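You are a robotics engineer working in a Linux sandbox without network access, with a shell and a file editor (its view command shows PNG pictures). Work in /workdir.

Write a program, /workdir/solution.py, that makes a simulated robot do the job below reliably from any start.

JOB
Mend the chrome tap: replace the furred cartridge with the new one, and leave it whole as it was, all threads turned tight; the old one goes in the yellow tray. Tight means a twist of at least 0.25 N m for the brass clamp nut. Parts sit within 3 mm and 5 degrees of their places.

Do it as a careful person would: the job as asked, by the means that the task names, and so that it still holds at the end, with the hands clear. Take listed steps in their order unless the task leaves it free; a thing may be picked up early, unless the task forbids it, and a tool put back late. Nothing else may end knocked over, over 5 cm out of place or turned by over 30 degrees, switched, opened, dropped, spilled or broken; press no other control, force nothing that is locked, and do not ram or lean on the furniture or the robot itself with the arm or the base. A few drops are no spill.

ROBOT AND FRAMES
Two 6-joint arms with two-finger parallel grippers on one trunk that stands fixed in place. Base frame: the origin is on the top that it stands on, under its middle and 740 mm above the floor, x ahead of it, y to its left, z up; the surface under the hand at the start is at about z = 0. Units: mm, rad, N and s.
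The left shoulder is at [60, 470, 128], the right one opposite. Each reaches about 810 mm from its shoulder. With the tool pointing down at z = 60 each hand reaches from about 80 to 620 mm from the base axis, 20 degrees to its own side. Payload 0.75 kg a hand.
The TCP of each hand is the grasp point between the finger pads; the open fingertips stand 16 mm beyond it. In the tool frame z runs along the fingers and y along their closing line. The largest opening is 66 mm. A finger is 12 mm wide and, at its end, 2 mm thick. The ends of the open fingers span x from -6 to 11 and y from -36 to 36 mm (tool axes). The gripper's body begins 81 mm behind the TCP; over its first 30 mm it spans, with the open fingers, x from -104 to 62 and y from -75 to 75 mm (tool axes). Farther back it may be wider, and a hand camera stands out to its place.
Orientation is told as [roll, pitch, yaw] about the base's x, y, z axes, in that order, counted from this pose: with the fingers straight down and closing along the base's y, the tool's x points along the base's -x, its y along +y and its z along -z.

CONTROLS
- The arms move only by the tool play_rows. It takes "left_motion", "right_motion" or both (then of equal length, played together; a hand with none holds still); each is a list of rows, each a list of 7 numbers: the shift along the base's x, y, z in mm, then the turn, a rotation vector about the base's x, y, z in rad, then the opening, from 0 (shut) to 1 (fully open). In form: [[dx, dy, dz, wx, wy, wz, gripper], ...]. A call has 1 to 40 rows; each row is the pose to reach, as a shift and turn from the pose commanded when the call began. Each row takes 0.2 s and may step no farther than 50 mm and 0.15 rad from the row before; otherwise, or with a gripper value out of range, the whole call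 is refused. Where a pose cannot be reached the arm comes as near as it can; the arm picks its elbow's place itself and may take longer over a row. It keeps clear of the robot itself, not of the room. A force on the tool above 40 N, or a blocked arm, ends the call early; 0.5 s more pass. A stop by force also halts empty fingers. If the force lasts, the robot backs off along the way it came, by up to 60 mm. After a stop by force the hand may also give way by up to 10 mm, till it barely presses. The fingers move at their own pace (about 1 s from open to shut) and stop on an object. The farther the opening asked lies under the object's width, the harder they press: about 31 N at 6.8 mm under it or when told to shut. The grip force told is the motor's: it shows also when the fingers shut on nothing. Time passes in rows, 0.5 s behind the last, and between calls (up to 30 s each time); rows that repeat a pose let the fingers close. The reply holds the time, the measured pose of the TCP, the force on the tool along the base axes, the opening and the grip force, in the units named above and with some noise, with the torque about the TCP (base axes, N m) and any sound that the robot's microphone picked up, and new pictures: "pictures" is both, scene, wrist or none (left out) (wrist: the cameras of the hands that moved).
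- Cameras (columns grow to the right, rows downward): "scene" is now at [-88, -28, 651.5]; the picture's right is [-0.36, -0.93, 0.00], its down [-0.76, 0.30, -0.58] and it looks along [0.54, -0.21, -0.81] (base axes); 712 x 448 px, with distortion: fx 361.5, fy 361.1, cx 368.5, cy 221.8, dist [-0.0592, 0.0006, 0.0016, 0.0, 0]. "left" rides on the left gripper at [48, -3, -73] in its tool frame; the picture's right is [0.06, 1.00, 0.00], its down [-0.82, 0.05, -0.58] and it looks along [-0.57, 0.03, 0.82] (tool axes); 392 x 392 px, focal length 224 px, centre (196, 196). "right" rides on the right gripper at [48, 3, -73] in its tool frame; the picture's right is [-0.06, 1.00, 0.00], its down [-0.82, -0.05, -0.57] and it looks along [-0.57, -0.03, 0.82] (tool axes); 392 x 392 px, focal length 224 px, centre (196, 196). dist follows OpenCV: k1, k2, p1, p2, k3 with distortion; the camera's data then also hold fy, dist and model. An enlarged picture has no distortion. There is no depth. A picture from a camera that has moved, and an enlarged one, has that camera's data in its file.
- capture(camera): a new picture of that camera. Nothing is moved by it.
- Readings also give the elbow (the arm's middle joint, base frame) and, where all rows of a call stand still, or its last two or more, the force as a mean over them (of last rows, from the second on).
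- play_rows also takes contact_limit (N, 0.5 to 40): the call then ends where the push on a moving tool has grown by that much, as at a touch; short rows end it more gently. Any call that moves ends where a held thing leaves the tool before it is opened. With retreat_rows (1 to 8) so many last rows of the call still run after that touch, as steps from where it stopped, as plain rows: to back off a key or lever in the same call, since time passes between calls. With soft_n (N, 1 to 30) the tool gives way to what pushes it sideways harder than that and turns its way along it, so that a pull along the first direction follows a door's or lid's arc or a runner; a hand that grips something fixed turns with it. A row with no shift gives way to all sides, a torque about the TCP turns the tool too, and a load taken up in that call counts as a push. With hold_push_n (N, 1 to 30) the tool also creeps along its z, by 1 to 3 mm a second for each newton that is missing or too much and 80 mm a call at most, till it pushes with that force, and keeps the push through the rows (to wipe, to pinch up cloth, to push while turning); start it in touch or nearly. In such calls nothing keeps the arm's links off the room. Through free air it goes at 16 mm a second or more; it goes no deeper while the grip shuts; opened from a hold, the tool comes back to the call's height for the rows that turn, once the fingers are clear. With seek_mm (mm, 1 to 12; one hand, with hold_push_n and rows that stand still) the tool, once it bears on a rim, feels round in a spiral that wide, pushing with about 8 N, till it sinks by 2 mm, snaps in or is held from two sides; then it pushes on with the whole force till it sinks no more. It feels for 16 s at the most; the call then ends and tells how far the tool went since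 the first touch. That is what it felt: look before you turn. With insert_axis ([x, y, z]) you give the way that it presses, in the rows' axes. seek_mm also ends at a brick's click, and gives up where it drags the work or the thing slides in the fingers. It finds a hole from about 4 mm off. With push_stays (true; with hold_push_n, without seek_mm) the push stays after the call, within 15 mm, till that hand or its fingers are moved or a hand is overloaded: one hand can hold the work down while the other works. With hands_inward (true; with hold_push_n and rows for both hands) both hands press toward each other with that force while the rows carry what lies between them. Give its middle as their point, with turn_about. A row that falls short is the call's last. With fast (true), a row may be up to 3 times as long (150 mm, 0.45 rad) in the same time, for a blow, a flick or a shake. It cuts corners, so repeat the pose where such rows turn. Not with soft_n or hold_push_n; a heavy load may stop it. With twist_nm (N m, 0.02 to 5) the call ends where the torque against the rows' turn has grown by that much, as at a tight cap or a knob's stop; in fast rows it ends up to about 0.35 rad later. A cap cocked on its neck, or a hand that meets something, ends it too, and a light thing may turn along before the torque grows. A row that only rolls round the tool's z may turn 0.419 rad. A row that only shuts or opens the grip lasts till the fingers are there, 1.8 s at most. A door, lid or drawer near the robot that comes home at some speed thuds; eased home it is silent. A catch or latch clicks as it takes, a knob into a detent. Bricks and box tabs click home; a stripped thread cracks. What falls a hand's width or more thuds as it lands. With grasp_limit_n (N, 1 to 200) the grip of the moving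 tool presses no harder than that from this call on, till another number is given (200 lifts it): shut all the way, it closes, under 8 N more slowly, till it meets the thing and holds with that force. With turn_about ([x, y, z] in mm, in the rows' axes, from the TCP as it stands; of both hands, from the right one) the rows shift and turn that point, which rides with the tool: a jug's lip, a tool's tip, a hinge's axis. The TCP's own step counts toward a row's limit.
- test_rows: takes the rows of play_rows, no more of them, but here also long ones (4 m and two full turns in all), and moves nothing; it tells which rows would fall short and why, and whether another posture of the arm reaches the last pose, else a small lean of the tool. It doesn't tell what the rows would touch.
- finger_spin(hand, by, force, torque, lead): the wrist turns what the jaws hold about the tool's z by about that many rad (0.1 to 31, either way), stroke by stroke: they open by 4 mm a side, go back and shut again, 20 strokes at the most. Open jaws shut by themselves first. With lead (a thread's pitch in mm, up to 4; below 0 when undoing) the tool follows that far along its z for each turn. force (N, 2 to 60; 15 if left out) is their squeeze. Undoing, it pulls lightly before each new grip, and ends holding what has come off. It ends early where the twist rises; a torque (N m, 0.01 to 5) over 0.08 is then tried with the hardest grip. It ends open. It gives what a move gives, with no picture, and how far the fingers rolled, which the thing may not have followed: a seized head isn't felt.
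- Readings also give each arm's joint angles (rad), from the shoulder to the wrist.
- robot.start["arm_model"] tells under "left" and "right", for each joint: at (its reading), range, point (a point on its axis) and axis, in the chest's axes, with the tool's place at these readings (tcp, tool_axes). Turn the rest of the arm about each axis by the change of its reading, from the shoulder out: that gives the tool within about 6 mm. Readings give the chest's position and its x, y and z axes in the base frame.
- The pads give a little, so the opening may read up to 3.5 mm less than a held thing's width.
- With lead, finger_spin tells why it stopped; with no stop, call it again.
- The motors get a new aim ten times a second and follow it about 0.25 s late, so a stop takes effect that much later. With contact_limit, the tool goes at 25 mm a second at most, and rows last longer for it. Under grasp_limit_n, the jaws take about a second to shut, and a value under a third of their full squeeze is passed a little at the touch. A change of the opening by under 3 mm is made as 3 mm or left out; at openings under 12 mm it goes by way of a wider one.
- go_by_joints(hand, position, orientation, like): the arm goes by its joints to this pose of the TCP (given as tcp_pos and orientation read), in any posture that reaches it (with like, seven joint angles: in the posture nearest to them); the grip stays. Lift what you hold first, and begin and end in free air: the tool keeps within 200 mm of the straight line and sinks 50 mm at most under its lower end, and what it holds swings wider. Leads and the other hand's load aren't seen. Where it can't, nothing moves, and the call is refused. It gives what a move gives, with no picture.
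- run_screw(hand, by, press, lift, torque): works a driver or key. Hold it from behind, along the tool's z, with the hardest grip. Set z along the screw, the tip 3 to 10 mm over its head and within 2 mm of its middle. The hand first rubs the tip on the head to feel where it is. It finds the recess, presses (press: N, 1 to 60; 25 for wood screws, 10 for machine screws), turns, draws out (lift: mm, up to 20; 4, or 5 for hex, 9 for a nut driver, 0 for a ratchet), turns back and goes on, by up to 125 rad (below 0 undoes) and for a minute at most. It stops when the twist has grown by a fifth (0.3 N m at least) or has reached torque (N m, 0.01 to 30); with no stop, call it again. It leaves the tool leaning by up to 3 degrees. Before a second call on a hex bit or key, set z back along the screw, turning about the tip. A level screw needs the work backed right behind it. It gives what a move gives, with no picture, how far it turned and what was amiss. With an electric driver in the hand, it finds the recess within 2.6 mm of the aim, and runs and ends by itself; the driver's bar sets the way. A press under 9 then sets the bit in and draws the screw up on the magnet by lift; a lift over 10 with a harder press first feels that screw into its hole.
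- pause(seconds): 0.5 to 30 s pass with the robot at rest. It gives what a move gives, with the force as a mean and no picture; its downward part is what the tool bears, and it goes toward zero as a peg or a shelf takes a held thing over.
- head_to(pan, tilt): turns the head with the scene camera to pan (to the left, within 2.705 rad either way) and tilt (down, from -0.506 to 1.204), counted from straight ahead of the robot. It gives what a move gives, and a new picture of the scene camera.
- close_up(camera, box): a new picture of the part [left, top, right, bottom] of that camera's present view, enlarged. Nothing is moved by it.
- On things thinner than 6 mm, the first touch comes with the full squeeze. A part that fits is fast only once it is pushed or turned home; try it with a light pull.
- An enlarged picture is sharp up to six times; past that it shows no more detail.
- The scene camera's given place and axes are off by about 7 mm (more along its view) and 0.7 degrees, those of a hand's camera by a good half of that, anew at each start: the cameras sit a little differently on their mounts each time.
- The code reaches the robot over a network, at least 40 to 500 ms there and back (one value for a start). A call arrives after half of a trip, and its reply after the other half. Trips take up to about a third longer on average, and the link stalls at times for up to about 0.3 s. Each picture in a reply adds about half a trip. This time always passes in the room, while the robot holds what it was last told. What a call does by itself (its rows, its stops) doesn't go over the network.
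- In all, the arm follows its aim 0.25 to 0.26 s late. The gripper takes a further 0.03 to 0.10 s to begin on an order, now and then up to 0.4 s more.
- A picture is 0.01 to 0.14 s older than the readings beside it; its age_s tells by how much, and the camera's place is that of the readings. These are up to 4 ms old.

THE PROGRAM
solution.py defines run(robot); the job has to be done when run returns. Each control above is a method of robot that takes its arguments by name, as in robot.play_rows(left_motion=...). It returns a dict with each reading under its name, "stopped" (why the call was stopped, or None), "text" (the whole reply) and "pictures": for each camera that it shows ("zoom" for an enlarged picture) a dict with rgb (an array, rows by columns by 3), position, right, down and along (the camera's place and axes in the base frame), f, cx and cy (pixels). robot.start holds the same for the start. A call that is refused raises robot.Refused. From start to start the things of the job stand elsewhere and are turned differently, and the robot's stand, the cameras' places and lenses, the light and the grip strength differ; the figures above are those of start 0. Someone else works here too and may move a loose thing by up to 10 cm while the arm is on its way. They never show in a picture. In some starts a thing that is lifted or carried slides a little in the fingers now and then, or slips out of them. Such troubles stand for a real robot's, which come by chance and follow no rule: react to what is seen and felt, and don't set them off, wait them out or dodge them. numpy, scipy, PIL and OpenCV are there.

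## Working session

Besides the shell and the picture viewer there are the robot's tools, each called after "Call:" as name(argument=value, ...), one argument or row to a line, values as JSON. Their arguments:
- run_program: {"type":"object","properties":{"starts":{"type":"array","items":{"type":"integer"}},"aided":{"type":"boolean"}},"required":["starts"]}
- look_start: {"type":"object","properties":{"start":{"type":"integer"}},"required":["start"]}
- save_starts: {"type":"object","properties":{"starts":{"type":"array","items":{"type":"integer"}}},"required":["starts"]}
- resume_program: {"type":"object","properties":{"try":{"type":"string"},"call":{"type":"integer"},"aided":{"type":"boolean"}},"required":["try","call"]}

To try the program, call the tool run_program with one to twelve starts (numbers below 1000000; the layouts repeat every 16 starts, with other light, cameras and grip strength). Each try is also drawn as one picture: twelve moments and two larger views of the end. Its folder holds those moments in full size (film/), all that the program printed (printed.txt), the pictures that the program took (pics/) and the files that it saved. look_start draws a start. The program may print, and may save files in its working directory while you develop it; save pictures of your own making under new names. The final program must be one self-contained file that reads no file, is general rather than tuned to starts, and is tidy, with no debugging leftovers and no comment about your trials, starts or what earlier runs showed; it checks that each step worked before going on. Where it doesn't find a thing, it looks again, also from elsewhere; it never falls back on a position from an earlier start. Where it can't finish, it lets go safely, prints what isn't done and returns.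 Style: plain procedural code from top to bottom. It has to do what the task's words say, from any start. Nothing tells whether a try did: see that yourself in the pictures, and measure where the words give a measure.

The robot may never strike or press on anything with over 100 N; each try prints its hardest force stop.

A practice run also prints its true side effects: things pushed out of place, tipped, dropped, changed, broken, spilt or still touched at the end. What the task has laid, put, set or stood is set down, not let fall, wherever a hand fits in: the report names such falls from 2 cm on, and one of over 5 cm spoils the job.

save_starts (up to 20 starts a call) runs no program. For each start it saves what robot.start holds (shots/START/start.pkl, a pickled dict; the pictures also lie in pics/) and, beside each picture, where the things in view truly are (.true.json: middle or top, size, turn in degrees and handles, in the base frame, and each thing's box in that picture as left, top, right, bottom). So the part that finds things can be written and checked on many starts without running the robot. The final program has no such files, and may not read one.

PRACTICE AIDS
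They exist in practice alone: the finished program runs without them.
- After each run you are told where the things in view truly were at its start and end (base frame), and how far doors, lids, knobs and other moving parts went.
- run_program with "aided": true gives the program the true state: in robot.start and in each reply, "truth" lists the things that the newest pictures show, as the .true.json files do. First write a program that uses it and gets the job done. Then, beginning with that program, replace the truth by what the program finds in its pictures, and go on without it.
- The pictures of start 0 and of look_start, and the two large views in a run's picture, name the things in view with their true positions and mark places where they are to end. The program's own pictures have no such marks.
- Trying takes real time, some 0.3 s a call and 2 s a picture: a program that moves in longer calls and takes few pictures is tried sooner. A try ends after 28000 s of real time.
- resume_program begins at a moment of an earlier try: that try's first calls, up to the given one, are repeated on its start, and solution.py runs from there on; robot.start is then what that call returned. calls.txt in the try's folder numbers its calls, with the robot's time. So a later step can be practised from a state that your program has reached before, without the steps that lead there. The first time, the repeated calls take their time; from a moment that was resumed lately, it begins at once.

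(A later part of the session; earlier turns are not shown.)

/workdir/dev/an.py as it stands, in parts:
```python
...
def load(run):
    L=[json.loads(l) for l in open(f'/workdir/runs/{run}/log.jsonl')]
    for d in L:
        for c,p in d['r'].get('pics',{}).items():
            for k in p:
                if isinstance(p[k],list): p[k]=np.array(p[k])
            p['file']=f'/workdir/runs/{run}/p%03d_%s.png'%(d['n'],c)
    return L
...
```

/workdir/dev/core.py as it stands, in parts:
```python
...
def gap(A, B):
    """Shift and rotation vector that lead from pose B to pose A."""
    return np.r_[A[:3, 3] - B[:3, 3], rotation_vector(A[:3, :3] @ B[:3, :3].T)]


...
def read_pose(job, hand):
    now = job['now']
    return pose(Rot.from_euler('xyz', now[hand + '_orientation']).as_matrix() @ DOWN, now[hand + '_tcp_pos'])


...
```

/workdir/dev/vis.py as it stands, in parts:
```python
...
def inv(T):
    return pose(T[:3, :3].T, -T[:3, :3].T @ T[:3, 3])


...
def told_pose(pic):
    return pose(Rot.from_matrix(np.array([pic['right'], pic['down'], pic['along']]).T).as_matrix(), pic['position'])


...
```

View /workdir/pics/a.png

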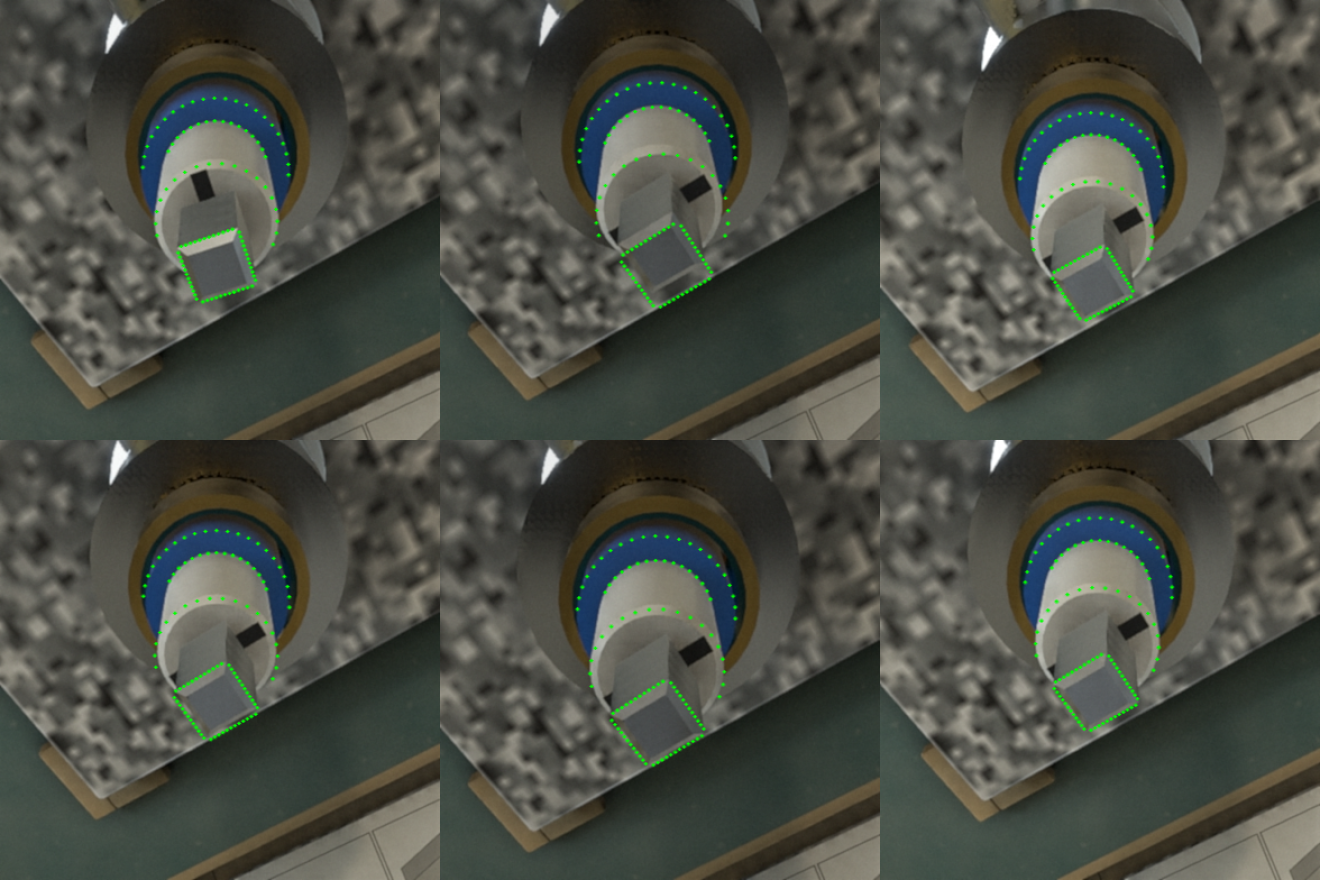

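```bash
cd /workdir/dev; cat > t43.py <<'EOF'
from lab import *
for s in (1,3,6,7,8,10,11,13,15,16,25,30):
    run='031_start%d'%s;L=load(run)
    out=[]
    for hand in ('left','right'):
        job=dict(now=L[0]['r']);m=inv(read_pose(job,hand))@told_pose(L[0]['r']['pics'][hand])
        for d in L:
            if 'left_tcp_pos' in d['r']: job['now']=d['r'];last=d
            if d['call'] in('close_up','capture') and d['kw']['camera']==hand:
                p=list(d['r']['pics'].values())[0]
                g=gap(told_pose(p)@inv(m),read_pose(job,hand))
                out.append((d['n'],hand[0],np.linalg.norm(g[:3]),g[:3].round(1),round(d['r'].get('clock',0)-last['r']['clock'],1) if 'clock' in d['r'] else None,len(last['kw'].get(hand+'_motion',[]))))
    e=np.array([o[2] for o in out])
    print(s,len(e),np.percentile(e,[50,90,100]).round(1),[(o[0],o[1],o[3].tolist(),o[4],o[5]) for o in out if o[2]>1.2])
print(L[11]['call'],L[11]['r'].keys(),L[11]['r']['text'][:600])
print([ (d['call'],list(d['r'].keys())) for d in L if d['call']=='close_up'][:1],[d['r']['text'] for d in L if d['call']=='close_up'][3])
EOF
python3 t43.py
```

```text
1 81 [0.9 1.7 2.5] [(7, 'l', [-1.2, -0.6, 0.1], None, 2), (9, 'l', [-1.3, -0.7, 0.1], None, 2), (11, 'l', [-1.4, -0.3, -0.0], None, 7), (13, 'l', [-2.3, 0.9, 0.1], None, 13), (21, 'l', [-1.2, -0.1, 0.3], None, 7), (23, 'l', [-1.6, -0.1, 0.2], None, 7), (47, 'l', [-0.4, -1.2, 2.1], None, 4), (55, 'l', [-1.0, -0.4, 1.0], None, 1), (69, 'l', [-0.9, -0.2, 1.2], None, 1), (95, 'l', [-0.6, -0.8, -0.9], None, 2), (107, 'l', [-0.6, -0.4, -1.7], None, 4), (137, 'l', [0.2, 1.6, 0.0], None, 2), (144, 'l', [0.0, 1.7, 0.2], None, 2), (244, 'l', [-0.8, -0.7, -1.0], None, 4), (245, 'l', [-0.7, -0.8, -1.5], None, 4), (429, 'l', [-0.9, -0.2, -0.8], None, 6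), (35, 'r', [1.5, -0.9, -0.1], None, 13), (41, 'r', [0.7, -1.0, -0.1], None, 4), (203, 'r', [1.6, -1.2, 0.8], None, 15), (204, 'r', [1.6, -1.1, 0.9], None, 15), (215, 'r', [0.9, -0.4, -0.7], None, 3)]
3 76 [1.1 1.9 3. ] [(7, 'l', [1.7, 0.8, 0.2], None, 2), (9, 'l', [1.7, 0.7, 0.2], None, 2), (11, 'l', [2.0, 0.6, 0.2], None, 7), (13, 'l', [3.0, -0.4, 0.3], None, 12), (19, 'l', [1.3, 1.1, 0.1], None, 16), (21, 'l', [1.7, 0.7, -0.6], None, 7), (23, 'l', [2.6, 0.4, 0.2], None, 7), (25, 'l', [1.3, 0.7, 0.3], None, 10), (89, 'l', [1.1, 0.6, -0.1], None, 5), (126, 'l', [0.4, -2.6, -0.2], None, 2), (131, 'l', [0.4, -2.4, -0.0], None, 2), (248, 'l', [1.1, 0.8, 0.2], None, 6), (279, 'l', [0.7, 0.9, -0.8], None, 4), (281, 'l', [1.4, 0.5, 0.2], None, 5), (288, 'l', [1.5, 0.4, 0.2], None, 6), (397, 'l', [1.0, 0.7, 0.0], None, 2), (29, 'r', [-0.8, 1.1, 0.1], None, 2), (31, 'r', [-0.9, 1.1, 0.2], None, 2), (33, 'r', [-1.0, 1.5, 0.1], None, 6), (35, 'r', [-1.6, 0.5, 0.1], None, 13), (39, 'r', [-0.9, 1.2, 0.5], None, 14), (172, 'r', [-0.5, 1.3, 1.1], None, 6), (185, 'r', [-0.4, 1.9, 1.1], None, 2), (189, 'r', [-1.4, 0.3, -0.5], None, 15), (190, 'r', [-1.3, 0.4, -0.4], None, 15), (201, 'r', [-0.7, 1.5, 0.4], None, 3), (203, 'r', [-0.3, 1.3, 0.7], None, 3), (209, 'r', [-0.4, 1.4, 0.8], None, 6), (212, 'r', [-0.5, 1.5, 0.9], None, 8), (216, 'r', [-0.6, 1.4, 0.7], None, 1), (218, 'r', [-0.3, 1.5, 0.6], None, 18)]
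6 52 [1.  1.7 2.4] [(7, 'l', [-1.1, -1.1, -0.1], None, 2), (9, 'l', [-0.9, -0.9, 0.1], None, 2), (11, 'l', [-1.2, -0.9, -0.0], None, 7), (13, 'l', [-2.4, -0.3, 0.1], None, 12), (19, 'l', [-0.7, -0.9, 0.4], None, 16), (21, 'l', [-1.6, -0.7, 0.5], None, 7), (23, 'l', [-1.7, -0.9, 0.0], None, 7), (25, 'l', [-0.7, -1.0, 0.4], None, 10), (56, 'l', [-1.4, -1.1, 1.3], None, 1), (58, 'l', [-0.9, -0.8, 0.5], None, 1), (63, 'l', [-0.9, -0.8, 0.4], None, 5), (129, 'l', [-0.6, 1.6, 0.0], None, 2), (134, 'l', [-0.8, 2.0, 0.5], None, 2), (147, 'l', [-0.6, -1.2, -0.1], None, 4), (250, 'r', [1.3, 0.8, 0.3], None, 1)]
7 77 [1.2 1.7 2.8] [(7, 'l', [1.3, 1.0, 0.0], None, 2), (9, 'l', [1.4, 0.6, -0.1], None, 2), (11, 'l', [1.5, 1.1, 0.2], None, 7), (13, 'l', [2.6, 0.5, -0.0], None, 13), (19, 'l', [0.9, 1.2, -0.3], None, 16), (21, 'l', [1.2, 1.3, -0.2], None, 7), (23, 'l', [2.0, 1.3, -0.2], None, 7), (25, 'l', [1.0, 1.2, 0.1], None, 10), (53, 'l', [0.2, 1.1, 0.5], None, 1), (54, 'l', [0.3, 1.0, 1.0], None, 1), (83, 'l', [0.7, 1.2, 0.1], None, 5), (90, 'l', [0.8, 0.4, -2.6], None, 4), (129, 'l', [1.3, -1.7, 0.4], None, 2), (134, 'l', [1.1, -1.7, 0.3], None, 2), (225, 'l', [0.6, 1.0, -0.6], None, 4), (226, 'l', [0.7, 0.7, 1.2], None, 4), (260, 'l', [0.7, 0.3, 1.3], None, 6), (298, 'l', [1.0, 0.7, 0.0], None, 18), (335, 'l', [0.7, 1.0, -0.0], None, 4), (355, 'l', [0.8, 0.6, 0.9], None, 6), (364, 'l', [0.8, 1.1, 0.0], None, 18), (396, 'l', [1.1, 0.5, -0.1], None, 2), (398, 'l', [1.0, 1.1, 0.3], None, 18), (404, 'l', [0.2, 1.0, -1.3], None, 2), (31, 'r', [-1.0, 0.7, -0.0], None, 2), (35, 'r', [-1.9, 0.3, 0.2], None, 13), (39, 'r', [-0.9, 1.0, 0.3], None, 14), (41, 'r', [-1.2, 0.7, 0.4], None, 4), (175, 'r', [-0.4, 1.1, 1.0], None, 6), (185, 'r', [-0.3, 1.0, 1.2], None, 2), (189, 'r', [-1.4, -0.0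, -0.2], None, 15), (190, 'r', [-1.3, 0.1, -0.2], None, 15), (212, 'r', [-0.3, 1.0, 0.8], None, 8), (215, 'r', [-0.8, 0.9, 0.5], None, 1), (217, 'r', [-0.5, 1.1, 0.9], None, 18)]
8 84 [1.3 1.8 2.8] [(7, 'l', [-1.1, -1.5, -0.4], None, 2), (9, 'l', [-1.1, -1.4, -0.5], None, 2), (11, 'l', [-1.1, -0.9, -0.0], None, 7), (13, 'l', [-2.8, -0.4, -0.0], None, 13), (19, 'l', [-0.8, -0.9, 0.2], None, 16), (21, 'l', [-1.8, -1.0, -0.1], None, 7), (23, 'l', [-1.8, -1.1, -0.1], None, 7), (25, 'l', [-1.1, -0.9, -0.2], None, 10), (53, 'l', [-1.4, -1.0, 0.9], None, 1), (60, 'l', [-0.9, -0.8, 0.3], None, 5), (67, 'l', [-0.1, -1.3, -0.0], None, 4), (79, 'l', [-0.6, -1.1, 1.5], None, 2), (84, 'l', [-0.8, -1.1, -0.4], None, 5), (118, 'l', [-0.8, 1.7, 0.2], None, 2), (123, 'l', [-0.8, 1.8, 0.1], None, 2), (136, 'l', [-0.1, -2.1, -0.4], None, 4), (146, 'l', [-0.7, -0.9, 0.4], None, 2), (214, 'l', [0.4, -1.2, 0.3], None, 4), (216, 'l', [-0.7, -0.6, 0.8], None, 4), (217, 'l', [-0.6, -0.5, 1.1], None, 4), (232, 'l', [-0.8, -0.9, -0.0], None, 6), (233, 'l', [-0.8, -0.9, 0.1], None, 6), (237, 'l', [-1.0, -1.0, -0.1], None, 3), (239, 'l', [-0.7, -1.0, 0.0], None, 6), (246, 'l', [-0.9, -1.2, 0.2], None, 6), (250, 'l', [-0.7, -1.0, -0.2], None, 6), (289, 'l', [-0.5, -0.8, -1.5], None, 1), (299, 'l', [-0.5, -1.1, -0.1], None, 18), (364, 'l', [-0.9, -1.1, 0.4], None, 1), (372, 'l', [-1.0, -0.6, 0.6], None, 1), (380, 'l', [-1.5, -0.5, 0.6], None, 1), (384, 'l', [-1.3, -0.4, 0.5], None, 1), (388, 'l', [-1.2, -0.3, 0.6], None, 1), (390, 'l', [-1.4, -0.3, 0.6], None, 18), (396, 'l', [-1.4, -0.5, 0.7], None, 1), (400, 'l', [-1.3, -0.3, 0.6], None, 1), (404, 'l', [-1.2, -0.3, 0.6], None, 1), (406, 'l', [-1.4, -0.2, 0.8], None, 18), (29, 'r', [1.2, -0.1, 0.5], None, 2), (31, 'r', [1.2, -0.0, 0.4], None, 2), (33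, 'r', [1.4, -0.3, 0.3], None, 6), (35, 'r', [1.5, 0.5, -0.1], None, 14), (41, 'r', [1.3, 0.2, 0.0], None, 4), (160, 'r', [1.3, 0.3, 0.0], None, 7), (171, 'r', [1.2, -0.0, 0.6], None, 2), (175, 'r', [1.7, 0.1, 0.6], None, 15), (176, 'r', [1.7, 0.2, 0.6], None, 15), (187, 'r', [1.2, 0.1, -0.1], None, 3), (198, 'r', [1.5, 0.1, 0.6], None, 8), (202, 'r', [1.2, 0.3, 0.8], None, 1)]
10 81 [0.8 1.3 3. ] [(11, 'l', [1.3, -0.7, 0.2], None, 7), (13, 'l', [1.0, -1.8, 0.2], None, 13), (21, 'l', [0.9, -1.0, 0.2], None, 7), (23, 'l', [0.8, -1.2, 0.1], None, 7), (55, 'l', [0.9, -0.7, 2.8], None, 1), (86, 'l', [0.6, -0.5, 1.2], None, 1), (134, 'l', [-0.5, -1.5, 0.9], None, 2), (139, 'l', [-0.9, -1.6, 0.3], None, 2), (368, 'l', [1.1, -0.8, 0.0], None, 18), (35, 'r', [-1.0, 0.8, -0.2], None, 14), (188, 'r', [0.1, 0.9, 1.0], None, 2)]
11 26 [0.8 1.5 2.1] [(11, 'l', [0.6, -1.1, 0.1], None, 7), (13, 'l', [0.3, -1.6, 0.5], None, 12), (23, 'l', [0.3, -1.5, 0.3], None, 7), (47, 'l', [0.6, -0.7, 1.1], None, 4), (81, 'l', [0.8, -0.6, 1.9], None, 2), (93, 'l', [0.6, -0.1, -1.3], None, 4)]
13 81 [1.1 1.7 3.5] [(7, 'l', [1.6, -0.5, 0.3], None, 2), (9, 'l', [1.5, -0.6, 0.3], None, 2), (11, 'l', [2.1, -0.7, 0.2], None, 7), (13, 'l', [2.2, -2.7, 0.1], None, 12), (21, 'l', [1.7, -0.1, 0.1], None, 7), (23, 'l', [2.2, -0.7, -0.1], None, 7), (25, 'l', [1.4, -0.1, -0.0], None, 10), (56, 'l', [0.0, 0.1, 1.9], None, 1), (80, 'l', [1.1, 0.1, -0.5], None, 2), (120, 'l', [-1.3, -2.0, 0.4], None, 2), (125, 'l', [-1.2, -2.4, 0.4], None, 2), (256, 'l', [1.2, -0.1, -0.2], None, 6), (263, 'l', [1.2, 0.3, 0.4], None, 6), (267, 'l', [0.7, 0.2, -1.6], None, 6), (287, 'l', [1.1, 0.5, 0.2], None, 4), (402, 'l', [1.3, 0.0, 0.1], None, 5), (416, 'l', [1.1, -0.1, 0.4], None, 1), (35, 'r', [-0.6, 1.4, -0.0], None, 14), (39,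 'r', [-0.2, 1.4, 0.4], None, 14), (164, 'r', [0.2, 1.5, 0.6], None, 7), (176, 'r', [0.2, 1.2, 0.6], None, 2), (194, 'r', [1.0, 0.9, 0.6], None, 3), (208, 'r', [0.5, 1.3, 0.6], None, 1), (210, 'r', [0.5, 1.4, 0.6], None, 18), (214, 'r', [0.5, 1.4, 0.2], None, 1), (224, 'r', [0.5, 1.0, 1.0], None, 18)]
15 86 [1.  1.8 5.9] [(7, 'l', [1.3, -0.6, 0.1], None, 2), (11, 'l', [1.6, -0.8, 0.4], None, 7), (13, 'l', [1.5, -1.8, 0.2], None, 12), (21, 'l', [1.3, -0.5, 0.1], None, 7), (23, 'l', [1.6, -0.8, 0.3], None, 7), (25, 'l', [1.4, 0.0, 0.1], None, 10), (47, 'l', [0.9, -0.0, 0.9], None, 4), (54, 'l', [0.7, 0.4, 1.2], None, 1), (69, 'l', [0.9, -0.3, 1.8], None, 4), (139, 'l', [-1.0, -1.5, 0.5], None, 2), (144, 'l', [-1.1, -1.1, -0.9], None, 2), (157, 'l', [0.8, 0.4, -1.0], None, 4), (256, 'l', [0.4, 0.5, -3.1], None, 4), (257, 'l', [0.4, 0.5, -3.3], None, 4), (285, 'l', [0.7, 0.1, -2.7], None, 2), (313, 'l', [0.9, 0.3, -5.9], None, 2), (326, 'l', [0.9, -0.2, 0.8], None, 2), (343, 'l', [1.2, -0.3, 0.2], None, 6), (365, 'l', [1.2, -0.0, 0.4], None, 5), (376, 'l', [1.3, 0.2, 0.2], None, 6), (381, 'l', [1.2, 0.0, 0.4], None, 1), (429, 'l', [1.2, -0.1, 0.3], None, 4), (454, 'l', [1.2, 0.1, 0.3], None, 2), (482, 'l', [1.2, -0.7, 2.1], None, 1), (39, 'r', [0.1, 1.3, -0.1], None, 14), (214, 'r', [0.6, 1.0, 0.5], None, 2)]
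16 82 [1.  1.7 2.5] [(7, 'l', [-1.4, -0.5, -0.2], None, 2), (9, 'l', [-0.9, -0.8, -0.0], None, 2), (11, 'l', [-1.3, -0.7, 0.1], None, 7), (13, 'l', [-2.4, -0.3, 0.1], None, 13), (19, 'l', [-0.9, -0.7, 0.3], None, 16), (21, 'l', [-1.7, -0.6, 0.3], None, 7), (23, 'l', [-1.6, -0.3, 0.7], None, 7), (47, 'l', [-0.9, -1.0, 0.3], None, 4), (57, 'l', [-0.9, -0.5, 1.4], None, 1), (58, 'l', [-0.8, -0.5, 1.8], None, 1), (89, 'l', [-1.4, -0.0, -0.8], None, 5), (124, 'l', [-0.5, 1.7, 0.1], None, 2), (130, 'l', [-0.8, 1.5, 0.6], None, 2), (255, 'l', [-1.3, 0.2, -0.6], None, 13), (256, 'l', [-1.3, 0.1, -0.5], None, 13), (262, 'l', [-1.1, -0.5, 0.2], None, 5), (313, 'l', [-1.0, -0.6, 0.4], None, 1), (364, 'l', [-1.1, -0.4, -0.7], None, 5), (418, 'l', [-0.6, -0.7, 1.6], None, 1), (168, 'r', [1.1, 0.5, -0.2], None, 6), (211, 'r', [1.9, 0.2, -1.6], None, 1), (230, 'r', [1.6, 0.0, -0.3], None, 1)]
25 80 [0.8 1.7 2.4] [(7, 'l', [-0.8, 1.2, -0.0], None, 2), (9, 'l', [-0.8, 1.1, -0.1], None, 2), (11, 'l', [-0.7, 1.4, 0.3], None, 7), (13, 'l', [0.4, 2.4, 0.4], None, 13), (19, 'l', [-0.9, 1.0, -0.1], None, 16), (21, 'l', [-0.9, 1.4, 0.1], None, 7), (23, 'l', [-0.7, 1.9, 0.3], None, 7), (54, 'l', [-0.8, 0.3, 1.1], None, 1), (68, 'l', [-0.4, 0.5, -1.9], None, 4), (122, 'l', [2.2, 0.5, -0.2], None, 1), (189, 'l', [2.2, 0.3, -0.0], None, 2), (194, 'l', [2.2, 0.7, 0.3], None, 2), (35, 'r', [-0.2, -1.2, -0.0], None, 14), (251, 'r', [-0.1, -1.9, 0.3], None, 15), (252, 'r', [-0.1, -1.8, 0.3], None, 15)]
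30 83 [0.7 1.4 2.7] [(13, 'l', [0.7, -1.4, -0.2], None, 13), (23, 'l', [0.8, -0.9, -0.2], None, 7), (56, 'l', [0.3, 0.0, 1.3], None, 1), (92, 'l', [1.2, -0.3, -2.4], None, 4), (130, 'l', [-1.1, -1.5, 0.6], None, 2), (135, 'l', [-1.1, -1.3, -0.1], None, 2), (33, 'r', [0.3, 1.0, 0.7], None, 6), (35, 'r', [-0.2, 1.3, 0.4], None, 14), (39, 'r', [0.5, 1.1, 0.5], None, 14), (172, 'r', [0.5, 1.1, 0.9], None, 7), (184, 'r', [0.3, 1.0, 0.9], None, 2), (210, 'r', [0.3, 0.9, 1.2], None, 6), (213, 'r', [0.3, 1.1, 0.8], None, 8), (217, 'r', [0.6, 1.2, 0.7], None, 1), (219, 'r', [0.4, 0.9, 0.7], None, 18), (227, 'r', [0.5, 1.1, 0.4], None, 4), (229, 'r', [0.4, 1.2, 0.8], None, 18)]
close_up dict_keys(['stopped', 'text', '1.33 times; it has an f, cx and cy of its own', 'truth', 'pics']) 1.33 times; it has an f, cx and cy of its own
[('close_up', ['stopped', 'text', '6.40 times; it has an f, cx and cy of its own', 'truth', 'pics'])] 1.33 times; it has an f, cx and cy of its own
```

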